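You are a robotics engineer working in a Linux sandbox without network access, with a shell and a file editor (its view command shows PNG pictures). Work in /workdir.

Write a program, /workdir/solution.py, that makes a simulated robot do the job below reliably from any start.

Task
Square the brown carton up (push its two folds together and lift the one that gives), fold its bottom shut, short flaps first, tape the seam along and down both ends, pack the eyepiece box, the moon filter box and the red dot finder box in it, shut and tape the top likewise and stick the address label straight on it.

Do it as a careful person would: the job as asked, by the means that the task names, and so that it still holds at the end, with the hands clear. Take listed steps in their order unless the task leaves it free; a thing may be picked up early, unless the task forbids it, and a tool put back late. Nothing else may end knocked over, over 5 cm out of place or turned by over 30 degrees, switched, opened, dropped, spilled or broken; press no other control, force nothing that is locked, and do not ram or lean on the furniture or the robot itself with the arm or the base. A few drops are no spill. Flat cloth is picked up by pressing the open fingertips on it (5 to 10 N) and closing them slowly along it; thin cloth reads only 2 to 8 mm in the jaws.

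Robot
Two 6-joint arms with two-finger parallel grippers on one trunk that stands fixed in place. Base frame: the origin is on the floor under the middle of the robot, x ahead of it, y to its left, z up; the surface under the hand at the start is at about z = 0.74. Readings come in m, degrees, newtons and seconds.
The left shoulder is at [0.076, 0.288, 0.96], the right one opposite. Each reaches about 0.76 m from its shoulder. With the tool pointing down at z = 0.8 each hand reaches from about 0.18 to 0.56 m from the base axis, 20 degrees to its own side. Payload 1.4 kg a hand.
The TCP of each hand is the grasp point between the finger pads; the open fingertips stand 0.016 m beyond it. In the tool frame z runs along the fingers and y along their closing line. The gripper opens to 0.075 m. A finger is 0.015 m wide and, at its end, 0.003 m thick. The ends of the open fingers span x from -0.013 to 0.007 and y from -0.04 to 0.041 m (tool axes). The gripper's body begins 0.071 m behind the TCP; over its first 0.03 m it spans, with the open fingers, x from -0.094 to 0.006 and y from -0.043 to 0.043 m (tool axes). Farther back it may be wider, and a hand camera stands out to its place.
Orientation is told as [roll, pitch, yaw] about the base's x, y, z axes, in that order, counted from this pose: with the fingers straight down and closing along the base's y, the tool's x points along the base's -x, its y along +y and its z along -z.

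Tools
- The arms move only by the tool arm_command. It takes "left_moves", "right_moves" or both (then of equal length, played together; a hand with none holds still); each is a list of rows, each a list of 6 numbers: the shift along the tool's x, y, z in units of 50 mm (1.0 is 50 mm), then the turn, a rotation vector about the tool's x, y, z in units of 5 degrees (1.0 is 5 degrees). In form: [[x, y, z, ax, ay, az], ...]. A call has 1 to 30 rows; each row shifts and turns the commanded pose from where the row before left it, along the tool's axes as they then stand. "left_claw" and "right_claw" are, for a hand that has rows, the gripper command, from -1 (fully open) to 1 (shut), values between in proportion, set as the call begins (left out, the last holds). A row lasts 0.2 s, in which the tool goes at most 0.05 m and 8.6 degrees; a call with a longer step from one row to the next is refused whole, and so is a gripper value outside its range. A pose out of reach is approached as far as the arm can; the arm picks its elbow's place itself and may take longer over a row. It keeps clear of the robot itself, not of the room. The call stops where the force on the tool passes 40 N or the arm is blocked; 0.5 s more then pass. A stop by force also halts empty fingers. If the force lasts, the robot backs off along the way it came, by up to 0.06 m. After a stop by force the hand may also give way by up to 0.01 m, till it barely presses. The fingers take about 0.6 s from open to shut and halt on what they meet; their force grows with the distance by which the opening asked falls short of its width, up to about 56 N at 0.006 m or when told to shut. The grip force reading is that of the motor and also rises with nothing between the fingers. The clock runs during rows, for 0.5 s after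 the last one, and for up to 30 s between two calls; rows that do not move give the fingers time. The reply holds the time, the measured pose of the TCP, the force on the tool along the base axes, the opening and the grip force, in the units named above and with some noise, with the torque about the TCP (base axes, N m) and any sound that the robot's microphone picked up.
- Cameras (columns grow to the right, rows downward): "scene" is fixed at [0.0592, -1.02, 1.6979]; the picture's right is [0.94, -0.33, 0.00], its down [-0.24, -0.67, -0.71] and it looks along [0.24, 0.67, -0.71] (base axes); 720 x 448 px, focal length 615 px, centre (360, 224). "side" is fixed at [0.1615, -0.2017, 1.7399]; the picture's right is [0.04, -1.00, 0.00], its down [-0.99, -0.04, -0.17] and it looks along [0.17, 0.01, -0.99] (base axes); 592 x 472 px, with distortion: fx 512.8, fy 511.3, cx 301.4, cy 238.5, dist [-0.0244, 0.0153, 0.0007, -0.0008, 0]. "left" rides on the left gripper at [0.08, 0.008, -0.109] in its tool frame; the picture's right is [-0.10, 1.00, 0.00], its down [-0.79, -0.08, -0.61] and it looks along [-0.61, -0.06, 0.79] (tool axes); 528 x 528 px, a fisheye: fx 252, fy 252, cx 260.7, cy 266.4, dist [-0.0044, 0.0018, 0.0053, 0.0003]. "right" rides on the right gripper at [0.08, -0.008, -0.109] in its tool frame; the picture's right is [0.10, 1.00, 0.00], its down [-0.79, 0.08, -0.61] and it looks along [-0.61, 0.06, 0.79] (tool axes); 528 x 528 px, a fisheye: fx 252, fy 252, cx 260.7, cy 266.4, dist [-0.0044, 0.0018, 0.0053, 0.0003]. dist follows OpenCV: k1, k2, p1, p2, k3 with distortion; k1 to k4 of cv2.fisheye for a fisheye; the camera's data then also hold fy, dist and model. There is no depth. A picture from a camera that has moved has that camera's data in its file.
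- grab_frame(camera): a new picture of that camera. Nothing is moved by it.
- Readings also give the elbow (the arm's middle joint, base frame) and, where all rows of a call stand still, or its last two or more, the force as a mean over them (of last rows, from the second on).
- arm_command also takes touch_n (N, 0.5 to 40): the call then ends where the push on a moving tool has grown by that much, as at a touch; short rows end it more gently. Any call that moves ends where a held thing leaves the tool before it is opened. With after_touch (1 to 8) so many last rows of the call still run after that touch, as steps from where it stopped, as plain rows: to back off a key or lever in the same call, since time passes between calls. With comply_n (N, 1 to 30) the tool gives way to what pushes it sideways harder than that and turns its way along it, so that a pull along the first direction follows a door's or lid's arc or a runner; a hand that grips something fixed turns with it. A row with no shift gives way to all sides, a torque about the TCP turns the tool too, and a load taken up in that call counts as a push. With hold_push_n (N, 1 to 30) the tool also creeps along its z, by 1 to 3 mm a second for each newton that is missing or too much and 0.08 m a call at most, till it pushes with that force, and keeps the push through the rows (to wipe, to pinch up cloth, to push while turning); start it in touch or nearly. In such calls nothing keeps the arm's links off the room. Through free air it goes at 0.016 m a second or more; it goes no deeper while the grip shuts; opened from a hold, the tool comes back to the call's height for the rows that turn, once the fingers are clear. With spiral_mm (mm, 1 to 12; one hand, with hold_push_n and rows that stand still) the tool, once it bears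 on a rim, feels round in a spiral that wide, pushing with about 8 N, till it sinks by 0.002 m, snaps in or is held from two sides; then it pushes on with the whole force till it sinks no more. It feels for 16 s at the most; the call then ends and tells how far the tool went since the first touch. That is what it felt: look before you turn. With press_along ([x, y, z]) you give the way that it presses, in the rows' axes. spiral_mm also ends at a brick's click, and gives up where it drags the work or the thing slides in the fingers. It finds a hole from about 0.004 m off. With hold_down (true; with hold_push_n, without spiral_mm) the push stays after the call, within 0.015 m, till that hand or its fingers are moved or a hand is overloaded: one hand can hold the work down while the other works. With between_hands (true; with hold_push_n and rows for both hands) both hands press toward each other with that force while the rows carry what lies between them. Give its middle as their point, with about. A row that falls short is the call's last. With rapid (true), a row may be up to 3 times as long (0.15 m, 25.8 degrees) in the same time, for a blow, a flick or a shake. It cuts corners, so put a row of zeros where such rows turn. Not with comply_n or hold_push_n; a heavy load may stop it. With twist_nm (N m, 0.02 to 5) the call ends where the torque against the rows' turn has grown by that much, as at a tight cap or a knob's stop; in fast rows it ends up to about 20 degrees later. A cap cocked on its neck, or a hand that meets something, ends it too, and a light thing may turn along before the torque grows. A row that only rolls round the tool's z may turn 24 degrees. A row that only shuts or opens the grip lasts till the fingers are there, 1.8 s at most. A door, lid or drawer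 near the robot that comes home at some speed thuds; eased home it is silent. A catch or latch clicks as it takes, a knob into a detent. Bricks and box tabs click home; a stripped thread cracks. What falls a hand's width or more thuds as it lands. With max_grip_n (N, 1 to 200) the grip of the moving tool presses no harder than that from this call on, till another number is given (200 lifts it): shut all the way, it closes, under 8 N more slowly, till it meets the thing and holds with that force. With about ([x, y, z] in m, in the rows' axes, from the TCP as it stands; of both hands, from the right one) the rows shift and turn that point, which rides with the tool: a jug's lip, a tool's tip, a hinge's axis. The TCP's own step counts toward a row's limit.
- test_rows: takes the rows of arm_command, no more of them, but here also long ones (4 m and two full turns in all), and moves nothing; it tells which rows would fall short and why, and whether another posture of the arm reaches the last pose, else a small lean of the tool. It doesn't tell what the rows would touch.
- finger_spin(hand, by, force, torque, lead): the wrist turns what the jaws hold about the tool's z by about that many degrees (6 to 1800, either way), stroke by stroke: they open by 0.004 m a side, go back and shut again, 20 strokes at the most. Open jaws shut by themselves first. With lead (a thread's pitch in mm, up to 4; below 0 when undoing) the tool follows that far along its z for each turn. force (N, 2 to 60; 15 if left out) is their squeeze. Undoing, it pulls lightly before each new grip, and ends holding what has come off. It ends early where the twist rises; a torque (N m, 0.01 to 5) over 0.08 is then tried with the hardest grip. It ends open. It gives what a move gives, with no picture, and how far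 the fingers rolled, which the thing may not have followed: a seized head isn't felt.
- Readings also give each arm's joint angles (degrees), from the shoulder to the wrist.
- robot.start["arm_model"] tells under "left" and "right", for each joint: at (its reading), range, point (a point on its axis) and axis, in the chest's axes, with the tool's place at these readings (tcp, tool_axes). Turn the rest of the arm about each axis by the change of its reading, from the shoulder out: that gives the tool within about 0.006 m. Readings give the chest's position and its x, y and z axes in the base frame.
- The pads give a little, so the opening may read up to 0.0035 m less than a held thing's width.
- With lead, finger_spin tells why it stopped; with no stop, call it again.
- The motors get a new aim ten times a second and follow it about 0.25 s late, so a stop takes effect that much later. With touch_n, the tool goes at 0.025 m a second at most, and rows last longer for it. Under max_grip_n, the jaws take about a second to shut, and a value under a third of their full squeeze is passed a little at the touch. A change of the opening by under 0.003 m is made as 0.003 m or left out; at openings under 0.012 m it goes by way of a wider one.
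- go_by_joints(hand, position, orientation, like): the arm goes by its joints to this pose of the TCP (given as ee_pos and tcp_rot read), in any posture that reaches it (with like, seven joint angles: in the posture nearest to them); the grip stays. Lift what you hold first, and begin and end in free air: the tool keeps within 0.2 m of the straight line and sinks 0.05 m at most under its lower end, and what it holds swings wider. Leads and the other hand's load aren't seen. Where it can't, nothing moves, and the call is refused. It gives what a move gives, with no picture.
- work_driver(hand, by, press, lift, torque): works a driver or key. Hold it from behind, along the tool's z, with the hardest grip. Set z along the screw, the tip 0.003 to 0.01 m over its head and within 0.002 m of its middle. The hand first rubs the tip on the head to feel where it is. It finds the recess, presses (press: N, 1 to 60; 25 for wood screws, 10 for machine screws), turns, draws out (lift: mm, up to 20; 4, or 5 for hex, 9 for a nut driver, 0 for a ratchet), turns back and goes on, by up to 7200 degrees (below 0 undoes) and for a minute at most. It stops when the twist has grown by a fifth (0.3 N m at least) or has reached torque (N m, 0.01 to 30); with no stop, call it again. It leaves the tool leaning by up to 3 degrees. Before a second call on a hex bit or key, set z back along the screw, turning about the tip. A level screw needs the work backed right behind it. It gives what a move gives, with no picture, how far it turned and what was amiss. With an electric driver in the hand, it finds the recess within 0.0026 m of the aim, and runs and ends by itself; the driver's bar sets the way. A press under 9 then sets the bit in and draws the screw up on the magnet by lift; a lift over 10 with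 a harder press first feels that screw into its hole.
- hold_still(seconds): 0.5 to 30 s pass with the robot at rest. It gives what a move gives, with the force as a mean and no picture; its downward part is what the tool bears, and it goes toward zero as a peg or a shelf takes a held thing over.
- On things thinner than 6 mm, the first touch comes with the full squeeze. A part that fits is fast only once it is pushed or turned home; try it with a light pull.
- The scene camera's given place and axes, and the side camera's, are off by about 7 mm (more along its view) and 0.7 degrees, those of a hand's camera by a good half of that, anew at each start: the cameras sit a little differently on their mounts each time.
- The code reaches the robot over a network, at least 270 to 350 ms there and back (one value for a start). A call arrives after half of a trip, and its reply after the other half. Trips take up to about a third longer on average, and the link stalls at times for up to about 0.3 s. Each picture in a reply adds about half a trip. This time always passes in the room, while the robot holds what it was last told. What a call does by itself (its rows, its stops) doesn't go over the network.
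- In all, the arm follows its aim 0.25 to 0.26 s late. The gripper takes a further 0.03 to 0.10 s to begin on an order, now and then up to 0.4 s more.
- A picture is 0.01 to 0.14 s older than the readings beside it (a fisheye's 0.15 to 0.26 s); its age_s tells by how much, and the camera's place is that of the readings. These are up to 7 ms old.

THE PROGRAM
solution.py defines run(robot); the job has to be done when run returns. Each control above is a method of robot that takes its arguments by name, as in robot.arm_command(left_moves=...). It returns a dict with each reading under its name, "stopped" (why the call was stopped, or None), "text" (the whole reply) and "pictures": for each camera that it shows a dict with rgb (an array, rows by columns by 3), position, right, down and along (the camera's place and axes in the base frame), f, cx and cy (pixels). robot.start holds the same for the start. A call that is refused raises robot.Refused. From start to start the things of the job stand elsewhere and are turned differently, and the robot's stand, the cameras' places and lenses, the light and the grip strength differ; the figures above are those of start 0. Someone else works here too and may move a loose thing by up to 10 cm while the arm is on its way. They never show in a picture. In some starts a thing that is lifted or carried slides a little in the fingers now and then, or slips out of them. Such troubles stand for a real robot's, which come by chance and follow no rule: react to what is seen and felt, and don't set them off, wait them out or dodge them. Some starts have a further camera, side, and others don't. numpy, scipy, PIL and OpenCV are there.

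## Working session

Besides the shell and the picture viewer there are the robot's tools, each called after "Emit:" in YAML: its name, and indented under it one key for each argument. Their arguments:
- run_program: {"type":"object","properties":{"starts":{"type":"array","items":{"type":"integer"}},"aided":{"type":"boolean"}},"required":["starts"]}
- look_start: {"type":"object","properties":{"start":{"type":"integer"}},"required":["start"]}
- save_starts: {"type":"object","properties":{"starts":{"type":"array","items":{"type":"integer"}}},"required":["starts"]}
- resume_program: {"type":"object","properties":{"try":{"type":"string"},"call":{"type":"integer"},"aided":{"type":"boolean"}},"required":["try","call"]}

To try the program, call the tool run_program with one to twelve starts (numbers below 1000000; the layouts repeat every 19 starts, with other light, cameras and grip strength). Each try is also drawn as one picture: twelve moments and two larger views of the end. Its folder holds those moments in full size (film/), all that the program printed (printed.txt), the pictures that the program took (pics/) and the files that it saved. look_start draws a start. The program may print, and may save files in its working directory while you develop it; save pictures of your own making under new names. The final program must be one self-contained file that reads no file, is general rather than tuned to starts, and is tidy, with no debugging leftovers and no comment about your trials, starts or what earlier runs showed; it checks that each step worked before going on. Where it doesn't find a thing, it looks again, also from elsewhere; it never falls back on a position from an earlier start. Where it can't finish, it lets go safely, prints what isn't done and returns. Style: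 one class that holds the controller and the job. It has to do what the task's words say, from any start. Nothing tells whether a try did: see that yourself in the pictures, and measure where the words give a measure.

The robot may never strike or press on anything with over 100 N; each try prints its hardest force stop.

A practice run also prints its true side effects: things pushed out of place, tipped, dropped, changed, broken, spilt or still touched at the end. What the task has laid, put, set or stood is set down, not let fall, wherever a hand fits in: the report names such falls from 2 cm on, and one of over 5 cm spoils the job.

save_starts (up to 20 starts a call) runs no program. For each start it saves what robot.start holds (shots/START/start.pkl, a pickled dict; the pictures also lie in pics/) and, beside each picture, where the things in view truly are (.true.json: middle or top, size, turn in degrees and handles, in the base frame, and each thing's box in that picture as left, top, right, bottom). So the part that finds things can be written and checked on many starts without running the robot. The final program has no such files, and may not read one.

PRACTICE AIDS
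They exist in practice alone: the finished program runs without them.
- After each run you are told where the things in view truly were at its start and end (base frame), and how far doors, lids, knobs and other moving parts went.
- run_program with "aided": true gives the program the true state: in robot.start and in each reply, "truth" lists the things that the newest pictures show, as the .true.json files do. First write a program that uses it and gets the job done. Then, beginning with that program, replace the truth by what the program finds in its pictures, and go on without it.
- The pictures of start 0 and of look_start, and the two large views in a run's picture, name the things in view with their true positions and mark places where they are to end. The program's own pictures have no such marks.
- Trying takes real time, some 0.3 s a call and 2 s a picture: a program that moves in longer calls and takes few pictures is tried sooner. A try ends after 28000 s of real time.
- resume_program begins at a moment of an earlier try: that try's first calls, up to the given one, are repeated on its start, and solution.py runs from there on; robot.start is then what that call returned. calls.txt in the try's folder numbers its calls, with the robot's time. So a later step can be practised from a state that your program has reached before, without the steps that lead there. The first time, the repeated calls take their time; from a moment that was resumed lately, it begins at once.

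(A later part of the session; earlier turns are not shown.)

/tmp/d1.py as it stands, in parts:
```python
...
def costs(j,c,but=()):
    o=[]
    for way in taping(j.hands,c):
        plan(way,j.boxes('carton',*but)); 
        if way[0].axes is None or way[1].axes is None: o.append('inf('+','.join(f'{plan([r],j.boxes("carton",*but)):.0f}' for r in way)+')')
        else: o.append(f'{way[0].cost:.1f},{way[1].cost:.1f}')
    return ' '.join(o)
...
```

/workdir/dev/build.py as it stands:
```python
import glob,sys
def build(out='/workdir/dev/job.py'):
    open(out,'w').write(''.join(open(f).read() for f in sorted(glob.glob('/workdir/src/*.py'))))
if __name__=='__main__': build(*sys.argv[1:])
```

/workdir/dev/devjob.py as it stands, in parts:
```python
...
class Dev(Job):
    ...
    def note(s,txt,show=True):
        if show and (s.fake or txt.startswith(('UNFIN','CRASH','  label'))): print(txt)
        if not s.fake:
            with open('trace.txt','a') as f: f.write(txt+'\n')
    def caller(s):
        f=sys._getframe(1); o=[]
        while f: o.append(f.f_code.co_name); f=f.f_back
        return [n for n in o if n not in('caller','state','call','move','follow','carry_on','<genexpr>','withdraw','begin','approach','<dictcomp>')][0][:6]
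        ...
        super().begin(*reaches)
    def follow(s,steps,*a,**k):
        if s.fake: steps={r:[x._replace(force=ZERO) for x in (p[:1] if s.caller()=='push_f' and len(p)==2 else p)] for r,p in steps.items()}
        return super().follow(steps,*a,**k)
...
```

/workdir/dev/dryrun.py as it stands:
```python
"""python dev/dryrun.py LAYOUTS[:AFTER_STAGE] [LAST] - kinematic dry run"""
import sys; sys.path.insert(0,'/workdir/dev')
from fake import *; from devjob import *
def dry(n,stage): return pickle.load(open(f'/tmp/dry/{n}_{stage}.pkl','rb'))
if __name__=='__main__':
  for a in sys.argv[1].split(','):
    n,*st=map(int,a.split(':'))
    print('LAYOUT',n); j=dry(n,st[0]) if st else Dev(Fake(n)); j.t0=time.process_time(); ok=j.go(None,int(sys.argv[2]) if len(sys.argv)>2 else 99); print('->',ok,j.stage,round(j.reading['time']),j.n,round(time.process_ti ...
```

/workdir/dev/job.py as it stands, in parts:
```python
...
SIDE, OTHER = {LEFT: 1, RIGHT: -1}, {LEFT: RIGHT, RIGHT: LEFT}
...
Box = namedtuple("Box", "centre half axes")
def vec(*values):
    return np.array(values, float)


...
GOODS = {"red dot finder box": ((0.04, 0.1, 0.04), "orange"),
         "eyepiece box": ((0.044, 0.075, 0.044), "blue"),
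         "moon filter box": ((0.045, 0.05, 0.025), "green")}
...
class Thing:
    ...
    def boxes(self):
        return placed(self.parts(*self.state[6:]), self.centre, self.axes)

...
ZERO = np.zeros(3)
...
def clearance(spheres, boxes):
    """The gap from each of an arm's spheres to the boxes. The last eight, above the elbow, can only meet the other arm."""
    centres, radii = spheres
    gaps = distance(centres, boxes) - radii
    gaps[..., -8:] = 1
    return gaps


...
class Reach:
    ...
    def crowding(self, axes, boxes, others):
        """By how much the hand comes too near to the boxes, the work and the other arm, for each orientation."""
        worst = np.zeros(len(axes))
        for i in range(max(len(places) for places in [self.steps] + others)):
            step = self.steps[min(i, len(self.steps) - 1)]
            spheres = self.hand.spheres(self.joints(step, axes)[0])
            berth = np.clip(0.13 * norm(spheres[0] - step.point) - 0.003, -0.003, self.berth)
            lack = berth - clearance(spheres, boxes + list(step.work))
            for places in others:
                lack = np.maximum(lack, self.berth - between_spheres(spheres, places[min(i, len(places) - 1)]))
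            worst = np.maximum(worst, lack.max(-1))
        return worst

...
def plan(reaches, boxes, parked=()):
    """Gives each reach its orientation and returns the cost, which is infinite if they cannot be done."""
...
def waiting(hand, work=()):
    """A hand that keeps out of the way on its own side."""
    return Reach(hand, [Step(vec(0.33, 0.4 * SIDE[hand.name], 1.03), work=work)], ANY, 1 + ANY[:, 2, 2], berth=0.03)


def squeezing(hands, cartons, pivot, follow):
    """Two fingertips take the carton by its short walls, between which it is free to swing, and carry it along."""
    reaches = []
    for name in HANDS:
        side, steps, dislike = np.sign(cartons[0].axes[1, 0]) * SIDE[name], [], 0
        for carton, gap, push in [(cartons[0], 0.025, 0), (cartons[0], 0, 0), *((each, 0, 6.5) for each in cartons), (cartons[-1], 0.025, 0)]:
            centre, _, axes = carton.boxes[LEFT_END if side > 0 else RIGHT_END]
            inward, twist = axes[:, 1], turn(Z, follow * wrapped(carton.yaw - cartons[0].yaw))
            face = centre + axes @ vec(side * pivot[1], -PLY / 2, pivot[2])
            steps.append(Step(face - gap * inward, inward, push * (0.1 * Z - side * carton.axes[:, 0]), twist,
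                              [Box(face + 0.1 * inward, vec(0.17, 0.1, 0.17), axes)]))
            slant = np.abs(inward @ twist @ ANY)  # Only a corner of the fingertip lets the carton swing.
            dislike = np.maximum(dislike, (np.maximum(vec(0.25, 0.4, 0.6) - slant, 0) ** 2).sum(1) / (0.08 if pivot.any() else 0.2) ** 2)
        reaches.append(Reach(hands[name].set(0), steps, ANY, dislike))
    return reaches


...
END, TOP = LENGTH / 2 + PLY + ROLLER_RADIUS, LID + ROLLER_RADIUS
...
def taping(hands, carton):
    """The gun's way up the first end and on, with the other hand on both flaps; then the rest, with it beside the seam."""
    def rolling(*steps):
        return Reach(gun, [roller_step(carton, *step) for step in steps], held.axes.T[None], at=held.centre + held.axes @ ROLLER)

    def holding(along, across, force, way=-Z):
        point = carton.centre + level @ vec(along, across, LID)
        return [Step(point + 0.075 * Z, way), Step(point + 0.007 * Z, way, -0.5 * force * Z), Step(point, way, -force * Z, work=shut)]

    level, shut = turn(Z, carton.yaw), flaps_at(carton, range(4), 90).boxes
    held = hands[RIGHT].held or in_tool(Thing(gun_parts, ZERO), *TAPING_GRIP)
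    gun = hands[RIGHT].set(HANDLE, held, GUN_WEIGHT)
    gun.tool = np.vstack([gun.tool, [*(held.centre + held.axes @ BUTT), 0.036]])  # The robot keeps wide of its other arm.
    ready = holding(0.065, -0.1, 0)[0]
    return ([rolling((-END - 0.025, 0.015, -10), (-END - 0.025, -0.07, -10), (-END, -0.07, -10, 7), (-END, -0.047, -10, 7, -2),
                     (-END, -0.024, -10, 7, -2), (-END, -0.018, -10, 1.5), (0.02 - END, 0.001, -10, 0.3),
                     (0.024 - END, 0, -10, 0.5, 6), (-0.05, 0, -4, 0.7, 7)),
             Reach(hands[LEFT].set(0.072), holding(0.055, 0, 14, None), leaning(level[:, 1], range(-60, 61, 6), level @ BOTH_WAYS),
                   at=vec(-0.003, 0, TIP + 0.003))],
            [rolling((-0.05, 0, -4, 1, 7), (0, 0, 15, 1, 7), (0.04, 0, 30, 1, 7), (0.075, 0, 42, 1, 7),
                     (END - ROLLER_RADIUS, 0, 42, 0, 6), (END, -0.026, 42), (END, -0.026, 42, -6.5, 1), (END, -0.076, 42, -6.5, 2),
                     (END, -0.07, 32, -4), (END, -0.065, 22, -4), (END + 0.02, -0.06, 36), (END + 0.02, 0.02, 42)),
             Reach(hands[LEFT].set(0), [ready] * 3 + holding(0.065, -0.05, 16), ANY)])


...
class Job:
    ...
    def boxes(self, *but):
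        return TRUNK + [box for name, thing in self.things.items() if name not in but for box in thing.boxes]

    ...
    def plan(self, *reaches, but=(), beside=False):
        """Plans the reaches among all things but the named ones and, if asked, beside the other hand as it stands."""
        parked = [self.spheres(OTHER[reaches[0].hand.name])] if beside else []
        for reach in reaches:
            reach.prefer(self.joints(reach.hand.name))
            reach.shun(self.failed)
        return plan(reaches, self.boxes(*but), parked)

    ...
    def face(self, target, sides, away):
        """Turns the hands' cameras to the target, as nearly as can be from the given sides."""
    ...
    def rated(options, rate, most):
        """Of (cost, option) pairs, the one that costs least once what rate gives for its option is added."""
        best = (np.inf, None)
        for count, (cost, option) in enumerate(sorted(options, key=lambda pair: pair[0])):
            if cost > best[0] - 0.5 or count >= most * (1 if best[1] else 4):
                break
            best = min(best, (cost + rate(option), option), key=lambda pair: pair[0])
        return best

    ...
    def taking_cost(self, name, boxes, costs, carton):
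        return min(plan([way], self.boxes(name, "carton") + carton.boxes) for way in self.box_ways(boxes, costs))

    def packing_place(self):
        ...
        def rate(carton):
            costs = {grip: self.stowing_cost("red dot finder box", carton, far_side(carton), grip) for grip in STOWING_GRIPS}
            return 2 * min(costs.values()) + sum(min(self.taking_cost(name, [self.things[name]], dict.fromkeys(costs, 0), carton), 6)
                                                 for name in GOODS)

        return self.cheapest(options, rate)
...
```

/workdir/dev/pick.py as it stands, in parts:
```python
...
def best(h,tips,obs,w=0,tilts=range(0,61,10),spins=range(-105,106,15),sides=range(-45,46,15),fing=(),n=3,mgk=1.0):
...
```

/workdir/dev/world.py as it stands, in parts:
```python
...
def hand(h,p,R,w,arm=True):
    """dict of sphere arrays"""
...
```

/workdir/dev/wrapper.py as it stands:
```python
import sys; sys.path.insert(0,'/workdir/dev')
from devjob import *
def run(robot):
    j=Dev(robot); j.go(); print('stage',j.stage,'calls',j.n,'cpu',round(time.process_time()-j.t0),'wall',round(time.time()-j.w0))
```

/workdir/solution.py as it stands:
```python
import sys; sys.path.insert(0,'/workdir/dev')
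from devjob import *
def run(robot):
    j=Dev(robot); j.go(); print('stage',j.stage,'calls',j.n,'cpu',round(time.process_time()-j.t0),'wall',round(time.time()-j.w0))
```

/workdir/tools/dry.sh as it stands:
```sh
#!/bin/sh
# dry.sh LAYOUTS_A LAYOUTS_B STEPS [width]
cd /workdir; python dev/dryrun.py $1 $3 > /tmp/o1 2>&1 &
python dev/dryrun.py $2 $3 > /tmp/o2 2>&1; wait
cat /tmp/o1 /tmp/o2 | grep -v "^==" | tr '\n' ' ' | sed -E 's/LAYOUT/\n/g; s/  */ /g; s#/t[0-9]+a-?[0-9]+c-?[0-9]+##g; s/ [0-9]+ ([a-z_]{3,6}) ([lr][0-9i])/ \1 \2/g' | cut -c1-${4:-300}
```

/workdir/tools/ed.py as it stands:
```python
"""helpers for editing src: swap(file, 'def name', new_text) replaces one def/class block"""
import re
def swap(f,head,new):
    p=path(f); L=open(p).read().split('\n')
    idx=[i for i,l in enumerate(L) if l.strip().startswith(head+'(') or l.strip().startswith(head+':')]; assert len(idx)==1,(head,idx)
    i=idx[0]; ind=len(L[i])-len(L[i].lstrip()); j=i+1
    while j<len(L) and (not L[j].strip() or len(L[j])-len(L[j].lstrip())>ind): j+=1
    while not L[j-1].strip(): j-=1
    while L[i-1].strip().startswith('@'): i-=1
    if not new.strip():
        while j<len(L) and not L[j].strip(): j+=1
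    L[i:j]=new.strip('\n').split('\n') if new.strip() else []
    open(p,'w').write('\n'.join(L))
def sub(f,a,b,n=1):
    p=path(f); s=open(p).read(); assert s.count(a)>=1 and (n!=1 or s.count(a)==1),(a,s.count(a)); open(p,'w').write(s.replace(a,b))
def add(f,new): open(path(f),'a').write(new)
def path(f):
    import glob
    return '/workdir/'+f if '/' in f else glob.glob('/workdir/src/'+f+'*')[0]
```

```bash
cd /workdir && cat > /tmp/e4.py <<'EOF'
import sys; sys.path.insert(0,'/workdir/tools')
from ed import *
sub('e','vec(0.33, 0.4 * SIDE[hand.name], 1.03)','vec(0.33, 0.33 * SIDE[hand.name] - 0.07, 1.03)')
sub('d','''            lack = berth - clearance(''','''            berth[..., -17:] = np.minimum(berth[..., -17:], 0.012)
            lack = berth - clearance(''')
sub('e',''', (END + 0.02, -0.06, 36), (END + 0.02, 0.02, 42)),''',''', (END + 0.025, -0.055, 36)),''')
sub('e','''[Box(face + 0.1 * inward, vec(0.17, 0.1, 0.17), axes)]))''','''[Box(face + 0.1 * inward, vec(0.17 if pivot.any() else 0.09, 0.1, 0.17), axes)]))''')
sub('g','''count >= most * (1 if best[1] else 4)''','''count >= most * (1 if best[0] < cost + 8 else 4)''')
sub('g','''            return 2 * min(costs.values()) + sum(min(self.taking_cost(name, [self.things[name]], dict.fromkeys(costs, 0), carton), 6)
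                                                 for name in GOODS)
''','''            taking_costs = [self.taking_cost(name, [self.things[name]], dict.fromkeys(costs, 0), carton) for name in GOODS]
            return 2 * min(costs.values()) + np.minimum(taking_costs, 6).sum() + plan(squeezing(self.hands, [carton], ZERO, 1), self.boxes("carton"))
''')
sub('dev/devjob.py','''    def follow(s,''','''    def face(s,*a):
        n=s.n; super().face(*a)
        if s.n==n: s.note(f'UNFIN no look {n} {s.caller()}')
    def follow(s,''')
EOF
python /tmp/e4.py; python dev/build.py; time tools/dry.sh 0:5,7:5 1:5,10:5 18 420
```

```text
 0 swing to 490,-180,818 y-70 swing to 420,-150,793 y120 -> True 18 886 576 64 
 7 swing to 535,-160,818 y-80 swing l1.3 r4.2 stand_ l4.4 r0.4 take r4.3 peel_l l8.2 press r6.0 press r7.3 -> True 18 848 531 70 
 1 swing to 490,-200,818 y-80 take l7.9 stow l6.5 take l13.2 stow l8.4 take l14.4 stow l14.0 swing to 480,-180,793 y120 swing l1.9 r6.1 -> True 18 883 554 54 
 10 swing to 490,-180,818 y-70 take l4.1 stow l4.4 swing to 480,-110,793 y126 -> True 18 855 547 66 
real	2m16.166s
user	4m13.747s
sys	0m2.404s
```

```bash
cd /workdir && cp dev/wrapper.py solution.py; cat tools/s.sh tools/t.sh
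```

```text
#!/bin/sh
# s.sh RUN_start [FROM TO] : only the summary lines of a trace
awk -v a=${2:-0} -v b=${3:-9999} '{ if (match($0,/^\[[0-9]+\]/)) n=substr($0,2,RLENGTH-2)+0; else if (n>=a && n<=b) print }' /workdir/runs/$1/trace.txt | grep -v "heard: rip" | sed -E "s/'//g; s/: /:/g; s/ guess.*//; s/\{.*(lB|fB|bB|rB|lT|fT|bT|rT).*\}/&/; s/cpu.*//; s/  +/ /g" | cut -c1-${4:-130}
#!/bin/sh
# t.sh RUN_start FROM TO : trace lines between two call numbers
awk -v a=$2 -v b=$3 '{ if (match($0,/^\[[0-9]+\]/)) n=substr($0,2,RLENGTH-2)+0; if (n>=a && n<=b) print }' /workdir/runs/$1/trace.txt | sed 's/ w0//g; s/-0\b/0/g' | cut -c1-${4:-190}
```

Emit:
run_program:
  starts: [8,7,1,2,0,17]
  aided: true

```text
start 8: the program ran to its end; ended at 177 s after 76 calls; force stops 0; side effects: none; picture: runs/072_start8/film.png
truly, at the start (base frame, m): brown carton middle [0.44, -0.17, 0.742], turned -90.0 degrees; eyepiece box middle [0.428, 0.209, 0.771], turned -180.0 degrees; brown carton inside top [0.395, -0.17, 0.818], turned -90.0 degrees; moon filter box middle [0.358, 0.209, 0.761], turned -180.0 degrees; red dot finder box middle [0.288, 0.209, 0.769], turned -180.0 degrees; address label middle [0.564, 0.11, 0.815], turned -90.0 degrees; goods board middle [0.358, 0.209, 0.744], turned -180.0 degrees; brown carton left bottom flap middle [0.355, -0.14, 0.748], turned to 0.0 degrees (shut 90.0, open 0.0); brown carton front bottom flap middle [0.351, -0.17, 0.742], turned to 0.0 degrees (shut 90.0, open 0.0); brown carton left wall middle [0.44, -0.14, 0.748], turned to 2.0 degrees (shut 90.0, open 0.0); brown carton back bottom flap middle [0.351, -0.32, 0.751], turned to 0.0 degrees (shut 90.0, open 0.0); label feeder middle [0.59, 0.11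, 0.777], turned -90.0 degrees; brown carton left top flap middle [0.525, -0.14, 0.748], turned to 0.0 degrees (shut 90.0, open 0.0); brown carton right bottom flap middle [0.355, -0.35, 0.744], turned to -0.0 degrees (shut 90.0, open 0.0); brown carton back wall middle [0.44, -0.32, 0.751], turned to 178.0 degrees (shut 90.0, open 0.0); brown carton front top flap middle [0.529, -0.17, 0.742], turned to 0.0 degrees (shut 90.0, open 0.0)
truly, at the end (base frame, m): brown carton middle [0.391, -0.212, 0.742], turned -97.0 degrees; eyepiece box middle [0.428, 0.209, 0.771], turned -180.0 degrees; brown carton inside top [0.347, -0.206, 0.818], turned -97.0 degrees; moon filter box middle [0.358, 0.209, 0.761], turned -180.0 degrees; red dot finder box middle [0.288, 0.209, 0.769], turned -180.0 degrees; address label middle [0.564, 0.11, 0.815], turned -90.0 degrees; brown carton back bottom flap middle [0.293, -0.28, 0.872], turned to 0.0 degrees (shut 90.0, open 0.0); brown carton back wall middle [0.381, -0.292, 0.872], turned to 122.4 degrees (shut 90.0, open 0.0); brown carton left wall middle [0.399, -0.146, 0.808], turned to 57.6 degrees (shut 90.0, open 0.0); brown carton left bottom flap middle [0.315, -0.135, 0.808], turned to 0.0 degrees (shut 90.0, open 0.0); brown carton left top flap middle [0.484, -0.157, 0.808], turned to 0.0 degrees (shut 90.0, open 0.0); brown carton right bottom flap middle [0.288, -0.347, 0.806], turned to 0.0 degrees (shut 90.0, open 0.0); brown carton back top flap middle [0.469, -0.303, 0.872], turned to 0.0 degrees (shut 90.0, open 0.0); brown carton right wall middle [0.372, -0.358, 0.806], turned to 57.6 degrees (shut 90.0, open 0.0); brown carton front bottom flap middle [0.303, -0.201, 0.742], turned to 0.1 degrees (shut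 90.0, open 0.0); brown carton right top flap middle [0.457, -0.368, 0.806], turned to 0.0 degrees (shut 90.0, open 0.0)
truly, parts that move: brown carton left bottom flap turns from 90 (shut) to 0 (open) degrees: 0 at the start, 0 to 0 on the way, 0 at the end; brown carton front bottom flap turns from 90 (shut) to 0 (open) degrees: 0 at the start, 0 to 0.1 on the way, 0.1 at the end; brown carton left wall turns from 90 (shut) to 0 (open) degrees: 2 at the start, 2 to 118.6 on the way, 57.6 at the end; brown carton back bottom flap turns from 90 (shut) to 0 (open) degrees: 0 at the start, 0 to 0 on the way, 0 at the end; brown carton left top flap turns from 90 (shut) to 0 (open) degrees: 0 at the start, 0 to 0 on the way, 0 at the end; brown carton right bottom flap turns from 90 (shut) to 0 (open) degrees: -0 at the start, -0 to -0 on the way, 0 at the end; brown carton back wall turns from 90 (shut) to 0 (open) degrees: 178 at the start, 61.4 to 178 on the way, 122.4 at the end; brown carton front top flap turns from 90 (shut) to 0 (open) degrees: 0 at the start, 0 to 0.1 on the way, 0.1 at the end
Trying to square the carton up: the carton was lost from sight.
   at 39
Trying to square the carton up: the carton was lost from sight.
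   at 48
Trying to square the carton up: the carton was lost from sight.
   at 57
Trying to square the carton up: the carton was lost from sight.
   at 66
Trying to square the carton up: the carton was lost from sight.
   at 75
UNFINISHED 1 square the carton up
stage 0 calls 76 cpu 88 wall 326

start 7: the program ran to its end; ended at 1174 s after 680 calls; force stops 0; side effects: none; picture: runs/072_start7/film.png
truly, at the start (base frame, m): brown carton middle [0.497, -0.099, 0.742], turned -75.0 degrees; eyepiece box middle [0.462, 0.297, 0.771], turned -101.0 degrees; brown carton inside top [0.454, -0.111, 0.818], turned -75.0 degrees; moon filter box middle [0.449, 0.228, 0.761], turned -101.0 degrees; red dot finder box middle [0.436, 0.159, 0.769], turned -101.0 degrees; address label middle [0.611, 0.138, 0.815], turned -60.0 degrees; brown carton left bottom flap middle [0.407, -0.092, 0.748], turned to 0.0 degrees (shut 90.0, open 0.0); brown carton front bottom flap middle [0.411, -0.122, 0.742], turned to 0.0 degrees (shut 90.0, open 0.0); brown carton left wall middle [0.489, -0.07, 0.748], turned to 2.0 degrees (shut 90.0, open 0.0); goods board middle [0.449, 0.228, 0.744], turned -101.0 degrees; brown carton back bottom flap middle [0.449, -0.267, 0.751], turned to 0.0 degrees (shut 90.0, open 0.0); brown carton right bottom flap middle [0.461, -0.295, 0.744], turned to -0.0 degrees (shut 90.0, open 0.0); brown carton back wall middle [0.535, -0.244, 0.751], turned to 178.0 degrees (shut 90.0, open 0.0); brown carton left top flap middle [0.571, -0.048, 0.748], turned to 0.0 degrees (shut 90.0, open 0.0); brown carton front top flap middle [0.583, -0.076, 0.742], turned to 0.0 degrees (shut 90.0, open 0.0); brown carton right wall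 middle [0.543, -0.273, 0.744], turned to 2.0 degrees (shut 90.0, open 0.0)
truly, at the end (base frame, m): brown carton middle [0.551, -0.024, 0.792], turned -46.0 degrees; eyepiece box middle [0.499, -0.048, 0.768], turned 133.0 degrees; brown carton inside top [0.495, -0.077, 0.748], turned -46.0 degrees; red dot finder box middle [0.525, -0.087, 0.766], turned 133.0 degrees; address label middle [0.611, 0.138, 0.815], turned -60.0 degrees; red tape gun middle [0.505, -0.479, 0.769], turned 83.0 degrees; brown carton left top flap middle [0.45, -0.029, 0.839], turned to 90.3 degrees (shut 90.0, open 0.0); brown carton front top flap middle [0.523, -0.051, 0.843], turned to 90.3 degrees (shut 90.0, open 0.0); brown carton left wall middle [0.423, -0.002, 0.792], turned to 88.4 degrees (shut 90.0, open 0.0); brown carton back top flap middle [0.47, -0.107, 0.843], turned to 90.2 degrees (shut 90.0, open 0.0); label feeder middle [0.633, 0.151, 0.777], turned -60.0 degrees; goods board middle [0.449, 0.228, 0.744], turned -101.0 degrees; brown carton left bottom flap middle [0.45, -0.029, 0.745], turned to 89.7 degrees (shut 90.0, open 0.0); yellow lead middle [0.713, -0.648, 0.743]; brown carton right top flap middle [0.544, -0.129, 0.839], turned to 90.0 degrees (shut 90.0, open 0.0); brown carton front bottom flap middle [0.523, -0.051, 0.742], turned to 90.0 degrees (shut 90.0, open 0.0)
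truly, parts that move: brown carton left bottom flap turns from 90 (shut) to 0 (open) degrees: 0 at the start, 0 to 153 on the way, 89.7 at the end; brown carton front bottom flap turns from 90 (shut) to 0 (open) degrees: 0 at the start, -4.1 to 90.3 on the way, 90 at the end; brown carton left wall turns from 90 (shut) to 0 (open) degrees: 2 at the start, 2 to 135 on the way, 88.4 at the end; brown carton back bottom flap turns from 90 (shut) to 0 (open) degrees: 0 at the start, -5.9 to 90.3 on the way, 90 at the end; brown carton right bottom flap turns from 90 (shut) to 0 (open) degrees: -0 at the start, -0 to 141.7 on the way, 89.7 at the end; brown carton back wall turns from 90 (shut) to 0 (open) degrees: 178 at the start, 45 to 178 on the way, 91.6 at the end; brown carton left top flap turns from 90 (shut) to 0 (open) degrees: 0 at the start, 0 to 153 on the way, 90.3 at the end; brown carton front top flap turns from 90 (shut) to 0 (open) degrees: 0 at the start, -3.3 to 90.3 on the way, 90.3 at the end
Trying to pack the moon filter box: the moon filter box is no longer where it was.
   at 346
Trying to pack the moon filter box: there is no place where the hands can get at the work.
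   at 369
Trying to pack the moon filter box: there is no place where the hands can get at the work.
   at 390
Trying to fold the long top flaps: a flap sprang back.
   at 512
Trying to put the tape gun back: the gun was lost from sight.
   at 617
Trying to put the tape gun back: the fingers missed the gun.
   at 638
Trying to put the tape gun back: the fingers missed the gun.
   at 657
Trying to put the tape gun back: the carton was lost from sight.
   at 666
Trying to put the tape gun back: the gun is no longer where it was.
   at 679
UNFINISHED 15 put the tape gun back
stage 14 calls 680 cpu 252 wall 1732

start 1: the program ran to its end; ended at 407 s after 235 calls; force stops 0; side effects: none; picture: runs/072_start1/film.png
truly, at the start (base frame, m): brown carton middle [0.409, -0.209, 0.742], turned -77.0 degrees; eyepiece box middle [0.487, 0.023, 0.771], turned 121.0 degrees; brown carton inside top [0.366, -0.219, 0.818], turned -77.0 degrees; moon filter box middle [0.451, 0.083, 0.761], turned 121.0 degrees; red dot finder box middle [0.415, 0.143, 0.769], turned 121.0 degrees; address label middle [0.626, 0.132, 0.815], turned -101.0 degrees; brown carton left bottom flap middle [0.32, -0.199, 0.748], turned to 0.0 degrees (shut 90.0, open 0.0); brown carton left wall middle [0.403, -0.18, 0.748], turned to 2.0 degrees (shut 90.0, open 0.0); brown carton front bottom flap middle [0.323, -0.229, 0.742], turned to 0.0 degrees (shut 90.0, open 0.0); brown carton left top flap middle [0.485, -0.161, 0.748], turned to 0.0 degrees (shut 90.0, open 0.0); brown carton front top flap middle [0.496, -0.19, 0.742], turned to 0.0 degrees (shut 90.0, open 0.0); brown carton back bottom flap middle [0.356, -0.375, 0.751], turned to 0.0 degrees (shut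 90.0, open 0.0); goods board middle [0.451, 0.083, 0.744], turned 121.0 degrees; brown carton back wall middle [0.443, -0.356, 0.751], turned to 178.0 degrees (shut 90.0, open 0.0); brown carton right bottom flap middle [0.366, -0.404, 0.744], turned to -0.0 degrees (shut 90.0, open 0.0); brown carton right wall middle [0.449, -0.385, 0.744], turned to 2.0 degrees (shut 90.0, open 0.0)
truly, at the end (base frame, m): brown carton middle [0.352, -0.282, 0.866], turned -54.0 degrees; eyepiece box middle [0.489, 0.031, 0.771], turned 118.0 degrees; brown carton inside top [0.414, -0.236, 0.911], turned -54.0 degrees; moon filter box middle [0.451, 0.083, 0.761], turned 121.0 degrees; red dot finder box middle [0.415, 0.143, 0.769], turned 121.0 degrees; address label middle [0.626, 0.132, 0.815], turned -101.0 degrees; brown carton front bottom flap middle [0.352, -0.281, 0.955], turned to 1.5 degrees (shut 90.0, open 0.0); brown carton back bottom flap middle [0.471, -0.199, 0.954], turned to 12.4 degrees (shut 90.0, open 0.0); brown carton left bottom flap middle [0.373, -0.183, 0.914], turned to 88.7 degrees (shut 90.0, open 0.0); brown carton left wall middle [0.352, -0.152, 0.866], turned to 88.3 degrees (shut 90.0, open 0.0); brown carton back wall middle [0.478, -0.194, 0.866], turned to 91.7 degrees (shut 90.0, open 0.0); brown carton right bottom flap middle [0.456, -0.293, 0.917], turned to 84.6 degrees (shut 90.0, open 0.0); brown carton right wall middle [0.478, -0.324, 0.866], turned to 88.3 degrees (shut 90.0, open 0.0); brown carton left top flap middle [0.352, -0.152, 0.782], turned to 0.0 degrees (shut 90.0, open 0.0); brown carton back top flap middle [0.478, -0.194, 0.778], turned to 0.6 degrees (shut 90.0, open 0.0); brown carton front top flap middle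 [0.352, -0.281, 0.778], turned to 0.9 degrees (shut 90.0, open 0.0)
truly, parts that move: brown carton left bottom flap turns from 90 (shut) to 0 (open) degrees: 0 at the start, -0.5 to 151.4 on the way, 88.7 at the end; brown carton left wall turns from 90 (shut) to 0 (open) degrees: 2 at the start, 2 to 135 on the way, 88.3 at the end; brown carton front bottom flap turns from 90 (shut) to 0 (open) degrees: 0 at the start, -2.7 to 7.8 on the way, 1.5 at the end; brown carton left top flap turns from 90 (shut) to 0 (open) degrees: 0 at the start, 0 to 0 on the way, 0 at the end; brown carton front top flap turns from 90 (shut) to 0 (open) degrees: 0 at the start, 0 to 3.8 on the way, 0.9 at the end; brown carton back bottom flap turns from 90 (shut) to 0 (open) degrees: 0 at the start, -5.7 to 26.8 on the way, 12.4 at the end; brown carton back wall turns from 90 (shut) to 0 (open) degrees: 178 at the start, 45 to 178 on the way, 91.7 at the end; brown carton right bottom flap turns from 90 (shut) to 0 (open) degrees: -0 at the start, -0 to 143.1 on the way, 84.6 at the end
Trying to fold the long bottom flaps: a flap sprang back.
   at 137
Trying to fold the long bottom flaps: a flap sprang back.
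   at 160
Trying to fold the long bottom flaps: a flap sprang back.
   at 184
Trying to fold the long bottom flaps: a flap sprang back.
   at 207
Trying to fold the long bottom flaps: a flap sprang back.
   at 234
UNFINISHED 4 fold the long bottom flaps
stage 3 calls 235 cpu 53 wall 573

start 2: the program ran to its end; ended at 1215 s after 666 calls; force stops 0; side effects: none; picture: runs/072_start2/film.png
truly, at the start (base frame, m): brown carton middle [0.363, -0.044, 0.742], turned -88.0 degrees; eyepiece box middle [0.427, 0.162, 0.771], turned 168.0 degrees; brown carton inside top [0.318, -0.045, 0.818], turned -88.0 degrees; moon filter box middle [0.358, 0.176, 0.761], turned 168.0 degrees; red dot finder box middle [0.29, 0.19, 0.769], turned 168.0 degrees; address label middle [0.543, 0.246, 0.815], turned -101.0 degrees; brown carton left wall middle [0.362, -0.014, 0.748], turned to 2.0 degrees (shut 90.0, open 0.0); brown carton left bottom flap middle [0.277, -0.016, 0.748], turned to 0.0 degrees (shut 90.0, open 0.0); brown carton front bottom flap middle [0.274, -0.047, 0.742], turned to 0.0 degrees (shut 90.0, open 0.0); goods board middle [0.358, 0.176, 0.744], turned 168.0 degrees; brown carton back wall middle [0.367, -0.194, 0.751], turned to 178.0 degrees (shut 90.0, open 0.0); brown carton back bottom flap middle [0.278, -0.196, 0.751], turned to 0.0 degrees (shut 90.0, open 0.0); brown carton left top flap middle [0.447, -0.011, 0.748], turned to 0.0 degrees (shut 90.0, open 0.0); brown carton front top flap middle [0.452, -0.041, 0.742], turned to 0.0 degrees (shut 90.0, open 0.0); brown carton right wall middle [0.368, -0.224, 0.744], turned to 2.0 degrees (shut 90.0, open 0.0); brown carton right bottom flap middle [0.283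, -0.226, 0.744], turned to -0.0 degrees (shut 90.0, open 0.0)
truly, at the end (base frame, m): brown carton middle [0.416, -0.102, 0.792], turned -65.0 degrees; eyepiece box middle [0.364, -0.11, 0.768], turned 116.0 degrees; brown carton inside top [0.347, -0.135, 0.748], turned -65.0 degrees; moon filter box middle [0.374, -0.123, 0.801], turned 116.0 degrees; red dot finder box middle [0.372, -0.159, 0.767], turned 116.0 degrees; address label middle [0.543, 0.246, 0.815], turned -101.0 degrees; brown carton front top flap middle [0.411, -0.105, 0.881], turned to 8.9 degrees (shut 90.0, open 0.0); brown carton back top flap middle [0.279, -0.168, 0.881], turned to 1.4 degrees (shut 90.0, open 0.0); brown carton left top flap middle [0.318, -0.073, 0.838], turned to 92.5 degrees (shut 90.0, open 0.0); brown carton back wall middle [0.278, -0.169, 0.792], turned to 90.7 degrees (shut 90.0, open 0.0); brown carton right top flap middle [0.376, -0.198, 0.846], turned to 79.3 degrees (shut 90.0, open 0.0); brown carton left wall middle [0.301, -0.039, 0.792], turned to 89.3 degrees (shut 90.0, open 0.0); brown carton back bottom flap middle [0.312, -0.153, 0.742], turned to 90.0 degrees (shut 90.0, open 0.0); brown carton right wall middle [0.392, -0.232, 0.792], turned to 89.3 degrees (shut 90.0, open 0.0); brown carton front bottom flap middle [0.382, -0.118, 0.742], turned to 90.0 degrees (shut 90.0, open 0.0); brown carton left bottom flap middle [0.318, -0.073, 0.745], turned to 89.7 degrees (shut 90.0, open 0.0)
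truly, parts that move: brown carton left wall turns from 90 (shut) to 0 (open) degrees: 2 at the start, 2 to 135 on the way, 89.3 at the end; brown carton left bottom flap turns from 90 (shut) to 0 (open) degrees: 0 at the start, -0.3 to 150 on the way, 89.7 at the end; brown carton front bottom flap turns from 90 (shut) to 0 (open) degrees: 0 at the start, -4.1 to 90.3 on the way, 90 at the end; brown carton back wall turns from 90 (shut) to 0 (open) degrees: 178 at the start, 45 to 178 on the way, 90.7 at the end; brown carton back bottom flap turns from 90 (shut) to 0 (open) degrees: 0 at the start, -4.6 to 90.3 on the way, 90 at the end; brown carton left top flap turns from 90 (shut) to 0 (open) degrees: 0 at the start, 0 to 155.4 on the way, 92.5 at the end; brown carton front top flap turns from 90 (shut) to 0 (open) degrees: 0 at the start, -2 to 20.4 on the way, 8.9 at the end; brown carton right wall turns from 90 (shut) to 0 (open) degrees: 2 at the start, 2 to 135 on the way, 89.3 at the end
Trying to fold the short bottom flaps: a flap sprang back.
   at 119
Trying to tape the bottom: the tape does not run all the way.
   at 290
Trying to tape the bottom: the tape does not run all the way.
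   at 356
Trying to fold the long top flaps: a flap sprang back.
   at 605
Trying to fold the long top flaps: a flap sprang back.
   at 625
Trying to fold the long top flaps: a flap sprang back.
   at 645
Trying to fold the long top flaps: the hands were stopped on their way.
   at 653
Trying to fold the long top flaps: the hands were stopped on their way.
   at 664
UNFINISHED 13 fold the long top flaps
stage 12 calls 666 cpu 167 wall 1652

start 0: the program ran to its end; ended at 932 s after 497 calls; force stops 0; side effects: parcel front top is still touched; picture: runs/072_start0/film.png
truly, at the start (base frame, m): brown carton middle [0.328, -0.199, 0.742], turned -67.0 degrees; eyepiece box middle [0.395, 0.116, 0.771], turned -128.0 degrees; brown carton inside top [0.287, -0.217, 0.818], turned -67.0 degrees; moon filter box middle [0.352, 0.061, 0.761], turned -128.0 degrees; red dot finder box middle [0.309, 0.006, 0.769], turned -128.0 degrees; address label middle [0.515, 0.108, 0.815], turned -92.0 degrees; goods board middle [0.352, 0.061, 0.744], turned -128.0 degrees; brown carton left wall middle [0.316, -0.172, 0.748], turned to 2.0 degrees (shut 90.0, open 0.0); brown carton left bottom flap middle [0.238, -0.206, 0.748], turned to 0.0 degrees (shut 90.0, open 0.0); brown carton front bottom flap middle [0.246, -0.235, 0.742], turned to 0.0 degrees (shut 90.0, open 0.0); brown carton back wall middle [0.388, -0.337, 0.751], turned to 178.0 degrees (shut 90.0, open 0.0); brown carton back bottom flap middle [0.306, -0.372, 0.751], turned to 0.0 degrees (shut 90.0, open 0.0); brown carton left top flap middle [0.394, -0.138, 0.748], turned to 0.0 degrees (shut 90.0, open 0.0); brown carton front top flap middle [0.409, -0.164, 0.742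], turned to 0.0 degrees (shut 90.0, open 0.0); brown carton right bottom flap middle [0.322, -0.398, 0.744], turned to -0.0 degrees (shut 90.0, open 0.0); brown carton back top flap middle [0.469, -0.302, 0.751], turned to 0.0 degrees (shut 90.0, open 0.0)
truly, at the end (base frame, m): brown carton middle [0.395, -0.177, 0.792], turned -63.0 degrees; eyepiece box middle [0.34, -0.161, 0.769], turned 115.0 degrees; brown carton inside top [0.327, -0.213, 0.748], turned -63.0 degrees; moon filter box middle [0.357, -0.199, 0.801], turned 125.0 degrees; red dot finder box middle [0.36, -0.223, 0.766], turned 116.0 degrees; address label middle [0.515, 0.108, 0.815], turned -92.0 degrees; brown carton front top flap middle [0.393, -0.178, 0.881], turned to 2.8 degrees (shut 90.0, open 0.0); brown carton left top flap middle [0.296, -0.152, 0.848], turned to 77.2 degrees (shut 90.0, open 0.0); brown carton right top flap middle [0.358, -0.275, 0.838], turned to 91.5 degrees (shut 90.0, open 0.0); brown carton left wall middle [0.278, -0.119, 0.792], turned to 88.8 degrees (shut 90.0, open 0.0); brown carton back top flap middle [0.26, -0.251, 0.881], turned to -0.0 degrees (shut 90.0, open 0.0); brown carton front bottom flap middle [0.361, -0.195, 0.742], turned to 90.0 degrees (shut 90.0, open 0.0); brown carton left bottom flap middle [0.296, -0.153, 0.745], turned to 89.7 degrees (shut 90.0, open 0.0); brown carton back wall middle [0.26, -0.251, 0.792], turned to 91.2 degrees (shut 90.0, open 0.0); brown carton right wall middle [0.376, -0.309, 0.792], turned to 88.8 degrees (shut 90.0, open 0.0); brown carton back bottom flap middle [0.294, -0.233, 0.742], turned to 90.0 degrees (shut 90.0, open 0.0)
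truly, parts that move: brown carton left wall turns from 90 (shut) to 0 (open) degrees: 2 at the start, 2 to 135 on the way, 88.8 at the end; brown carton left bottom flap turns from 90 (shut) to 0 (open) degrees: 0 at the start, 0 to 148.1 on the way, 89.7 at the end; brown carton front bottom flap turns from 90 (shut) to 0 (open) degrees: 0 at the start, -2.5 to 90.3 on the way, 90 at the end; brown carton back wall turns from 90 (shut) to 0 (open) degrees: 178 at the start, 45 to 178 on the way, 91.2 at the end; brown carton back bottom flap turns from 90 (shut) to 0 (open) degrees: 0 at the start, -5.4 to 90.3 on the way, 90 at the end; brown carton left top flap turns from 90 (shut) to 0 (open) degrees: 0 at the start, -0.1 to 128.2 on the way, 77.2 at the end; brown carton front top flap turns from 90 (shut) to 0 (open) degrees: 0 at the start, -2.3 to 7.9 on the way, 2.8 at the end; brown carton right bottom flap turns from 90 (shut) to 0 (open) degrees: -0 at the start, -0 to 148.9 on the way, 89.7 at the end
Trying to pack the moon filter box: the moon filter box is no longer where it was.
   at 342
Trying to fold the long top flaps: a flap sprang back.
   at 459
Trying to fold the long top flaps: a flap sprang back.
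   at 480
Trying to fold the long top flaps: a place is out of the left hand's reach.
   at 494
Trying to fold the long top flaps: a place is out of the left hand's reach.
   at 495
Trying to fold the long top flaps: a place is out of the left hand's reach.
   at 496
UNFINISHED 13 fold the long top flaps
stage 12 calls 497 cpu 137 wall 1371

start 17: the program ran to its end; ended at 1229 s after 662 calls; force stops 0; side effects: none; picture: runs/072_start17/film.png
truly, at the start (base frame, m): brown carton middle [0.39, -0.17, 0.742], turned -90.0 degrees; eyepiece box middle [0.393, 0.14, 0.771], turned -153.0 degrees; brown carton inside top [0.345, -0.17, 0.818], turned -90.0 degrees; moon filter box middle [0.331, 0.108, 0.761], turned -153.0 degrees; red dot finder box middle [0.269, 0.076, 0.769], turned -153.0 degrees; address label middle [0.514, 0.11, 0.815], turned -90.0 degrees; goods board middle [0.331, 0.108, 0.744], turned -153.0 degrees; brown carton front bottom flap middle [0.301, -0.17, 0.742], turned to 0.0 degrees (shut 90.0, open 0.0); brown carton left bottom flap middle [0.305, -0.14, 0.748], turned to 0.0 degrees (shut 90.0, open 0.0); brown carton back bottom flap middle [0.301, -0.32, 0.751], turned to 0.0 degrees (shut 90.0, open 0.0); brown carton left wall middle [0.39, -0.14, 0.748], turned to 2.0 degrees (shut 90.0, open 0.0); brown carton back wall middle [0.39, -0.32, 0.751], turned to 178.0 degrees (shut 90.0, open 0.0); label feeder middle [0.54, 0.11, 0.777], turned -90.0 degrees; brown carton right bottom flap middle [0.305, -0.35, 0.744], turned to -0.0 degrees (shut 90.0, open 0.0); brown carton right wall middle [0.39, -0.35, 0.744], turned to 2.0 degrees (shut 90.0, open 0.0); brown carton left top flap middle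 [0.475, -0.14, 0.748], turned to 0.0 degrees (shut 90.0, open 0.0)
truly, at the end (base frame, m): brown carton middle [0.478, -0.078, 0.792], turned -54.0 degrees; eyepiece box middle [0.422, -0.089, 0.768], turned 125.0 degrees; brown carton inside top [0.416, -0.123, 0.748], turned -54.0 degrees; moon filter box middle [0.433, -0.104, 0.801], turned 125.0 degrees; red dot finder box middle [0.439, -0.134, 0.766], turned 125.0 degrees; address label middle [0.389, -0.133, 0.845], turned -145.0 degrees; red tape gun middle [0.403, -0.491, 0.769], turned 0.0 degrees; brown carton right top flap middle [0.456, -0.176, 0.839], turned to 89.9 degrees (shut 90.0, open 0.0); brown carton back top flap middle [0.382, -0.142, 0.843], turned to 90.2 degrees (shut 90.0, open 0.0); goods board middle [0.331, 0.108, 0.744], turned -153.0 degrees; brown carton back wall middle [0.352, -0.165, 0.792], turned to 88.5 degrees (shut 90.0, open 0.0); brown carton right wall middle [0.478, -0.208, 0.792], turned to 91.5 degrees (shut 90.0, open 0.0); label feeder middle [0.54, 0.11, 0.777], turned -90.0 degrees; brown carton front top flap middle [0.447, -0.1, 0.843], turned to 90.2 degrees (shut 90.0, open 0.0); brown carton left wall middle [0.352, -0.035, 0.792], turned to 91.5 degrees (shut 90.0, open 0.0); brown carton left top flap middle [0.374, -0.066, 0.839], turned to 89.9 degrees (shut 90.0, open 0.0)
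truly, parts that move: brown carton front bottom flap turns from 90 (shut) to 0 (open) degrees: 0 at the start, -5 to 90.3 on the way, 90 at the end; brown carton left bottom flap turns from 90 (shut) to 0 (open) degrees: 0 at the start, 0 to 148 on the way, 89.7 at the end; brown carton back bottom flap turns from 90 (shut) to 0 (open) degrees: 0 at the start, -6.1 to 90.3 on the way, 90 at the end; brown carton left wall turns from 90 (shut) to 0 (open) degrees: 2 at the start, 2 to 135 on the way, 91.5 at the end; brown carton back wall turns from 90 (shut) to 0 (open) degrees: 178 at the start, 45 to 178 on the way, 88.5 at the end; brown carton right bottom flap turns from 90 (shut) to 0 (open) degrees: -0 at the start, -0 to 147.2 on the way, 89.7 at the end; brown carton right wall turns from 90 (shut) to 0 (open) degrees: 2 at the start, 2 to 135 on the way, 91.5 at the end; brown carton left top flap turns from 90 (shut) to 0 (open) degrees: 0 at the start, 0 to 146.2 on the way, 89.9 at the end
Trying to tape the bottom: the tape does not run all the way.
   at 222
Trying to pack the eyepiece box: the eyepiece box is no longer where it was.
   at 359
Trying to pack the eyepiece box: there is no place where the hands can get at the work.
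   at 380
  label sc0.80 skew -0.8 at 6,27,53 true skew -1.0 z845,845
stage 18 calls 662 cpu 153 wall 1789
```

```bash
cd /workdir; tools/s.sh 072_start1 110 240 170; tools/t.sh 072_start1 116 137 200
```

```text
 track 119 sc57 at 483,-198,866 y125 err -3,1,0 y0.5 W88/88 fl -1,112,0,80 {lB:89, rB:85}
== 119 3 t=231 
 119 bend l6.2/t63a116c125 r0.3/t36a-137c-70
 > stopped in row 1 (left hand):the arm was blocked; the commanded pose is now the measured one
 track 137 sc57 at 476,-201,866 y124 err -3,1,0 y0.2 W88/88 fl 3,112,-0,80 {lB:89, rB:84}
 let go at 137
 track 142 sc57 at 476,-201,866 y124 err -3,1,0 y0.2 W88/88 fl 3,112,-0,80 {lB:89, rB:84}
 142 bend l8.3/t63a116c172 r0.7/t63a-111c-131
 > stopped in row 2 (left hand):the arm was blocked (hand on something outside); the commanded pose is now the measured one
 track 160 sc56 at 463,-203,866 y129 err -2,1,0 y-0.4 W88/88 fl 1,112,1,82 {lB:89, rB:84}
 let go at 160
 track 165 sc56 at 462,-206,866 y129 err -3,-2,0 y-0.1 W88/88 fl 2,113,2,82 {lB:89, rB:84}
 165 bend l7.0/t63a116c-159 r1.3/t54a-124c168
 track 184 sc57 at 442,-220,866 y123 err -2,1,0 y0.7 W89/88 fl 7,112,-0,81 {lB:89, bB:7, rB:84}
 let go at 184
 track 189 sc55 at 441,-220,866 y123 err -3,1,0 y0.6 W89/88 fl 7,112,0,82 {lB:89, bB:7, rB:84}
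 189 bend l10.3/t54a112c100 r2.0/t63a-111c148
 > stopped in row 2 (left hand):the arm was blocked (hand on something outside); the commanded pose is now the measured one
 track 207 sc59 at 421,-235,866 y126 err -2,-1,0 y0.2 W88/88 fl 10,114,0,83 {lB:89, bB:8, rB:84}
 let go at 207
 track 212 sc53 at 421,-233,866 y126 err -2,1,0 y-0.1 W89/88 fl 10,114,0,82 {lB:89, bB:8, rB:84}
 212 bend l8.7/t63a105c-180 r1.9/t36a176c129
 > stopped in row 1 (left hand):the arm was blocked (hand on something outside); the commanded pose is now the measured one
 track 234 sc62 at 413,-238,866 y127 err -2,0,0 y0.6 W89/88 fl 12,111,3,82 {lB:89, bB:12, rB:85}
 let go at 234
UNFINISHED 4 fold the long bottom flaps
[116] 231 travel |l 445,-85,1075 e2,-4,-3 F1,0,0 |r 393,-209,1088 e3,0,-1 F1,0,0 
  track 119 sc57 at 483,-198,866 y125 err -3,1,0 y0.5 W88/88 fl -1,112,0,80 {'lB': 89, 'rB': 85} guess -1,2,0 y-1
== 119 3 t=231 cpu=42 wall=340
  119 bend l6.2/t63a116c125 r0.3/t36a-137c-70
[120] 236 travel |l 541,-140,1013 e-3,-3,13 F0,0,1 w30 |r 401,-266,970 e2,1,2 F-1,0,0 
[121] 237 settle |l 539,-142,972 e0,0,-12 F3,-2,0 w30 |r 401,-264,943 e1,0,5 F0,0,0 
[122] 238 settle |l 542,-141,984 e-2,-3,-8 F0,0,-1 w30 |r 400,-264,941 e-2,2,-1 F0,0,0 
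[123] 239 settle |l 542,-141,984 e0,-5,-7 F2,-2,1 w30 |r 403,-266,944 e-2,1,-3 F-2,0,-1 
[124] 241 bend |l 520,-155,976 e26,11,-3 F4,1,0 w30 |r 419,-257,950 e-13,-8,-11 F-5,-1,0 C=418,-241,866,-56,90 fB=3 bB=3
[124]   est 19 eff 0.0 bias 2,-2,4
[125] 243 bend |l 513,-161,974 e48,20,19 F6,2,3 w30 |r 418,-257,950 e-13,-12,-15 F-3,-2,1 C=416,-241,866,-56,90 bB=9
[125]   est 26 eff -1.0 bias -1,3,7
[126] 244 bend |l 509,-166,973 e51,23,22 F5,3,2 w30 |r 413,-259,949 e-8,-10,-8 F-3,-3,0 C=412,-244,866,-57,90 fT=4
[126]   est 27 eff -1.0 bias -5,6,10
[127] 246 bend |l 508,-168,972 e61,23,44 F4,7,4 w31 |r 413,-259,949 e-14,-13,-10 F-4,-4,2 fB=5
[127]   est 30 eff 0.2 bias -7,8,13
[128] 247 bend |l 505,-170,971 e69,26,50 F5,6,4 w31 |r 414,-259,948 e-16,-17,-12 F-3,-4,2 bB=13
[128]   est 32 eff 1.5 bias -8,10,15
[129] 248 bend |l 515,-167,977 e87,31,62 F1,0,0 w30 |r 407,-262,944 e-25,-23,-17 F-1,-1,0 C=409,-247,866,-57,90 fB=1 bB=2 fT=2
     > stopped in row 1 (left hand): the arm was blocked; the commanded pose is now the measured one
[131] 253 bend |l 524,-155,1010 e-10,-4,-2 F-2,2,0 w30 |r 401,-267,968 e5,3,-2 F0,1,-1 C=414,-243,866,-56,90
[132] 255 travel |l 429,-89,1074 e-2,-2,-6 F-3,3,-2 w30 |r 382,-213,1086 e1,-2,3 F-2,0,-1 
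  track 137 sc57 at 476,-201,866 y124 err -3,1,0 y0.2 W88/88 fl 3,112,0,80 {'lB': 89, 'rB': 84} guess -7,-4,0 y0
  let go at 137
```

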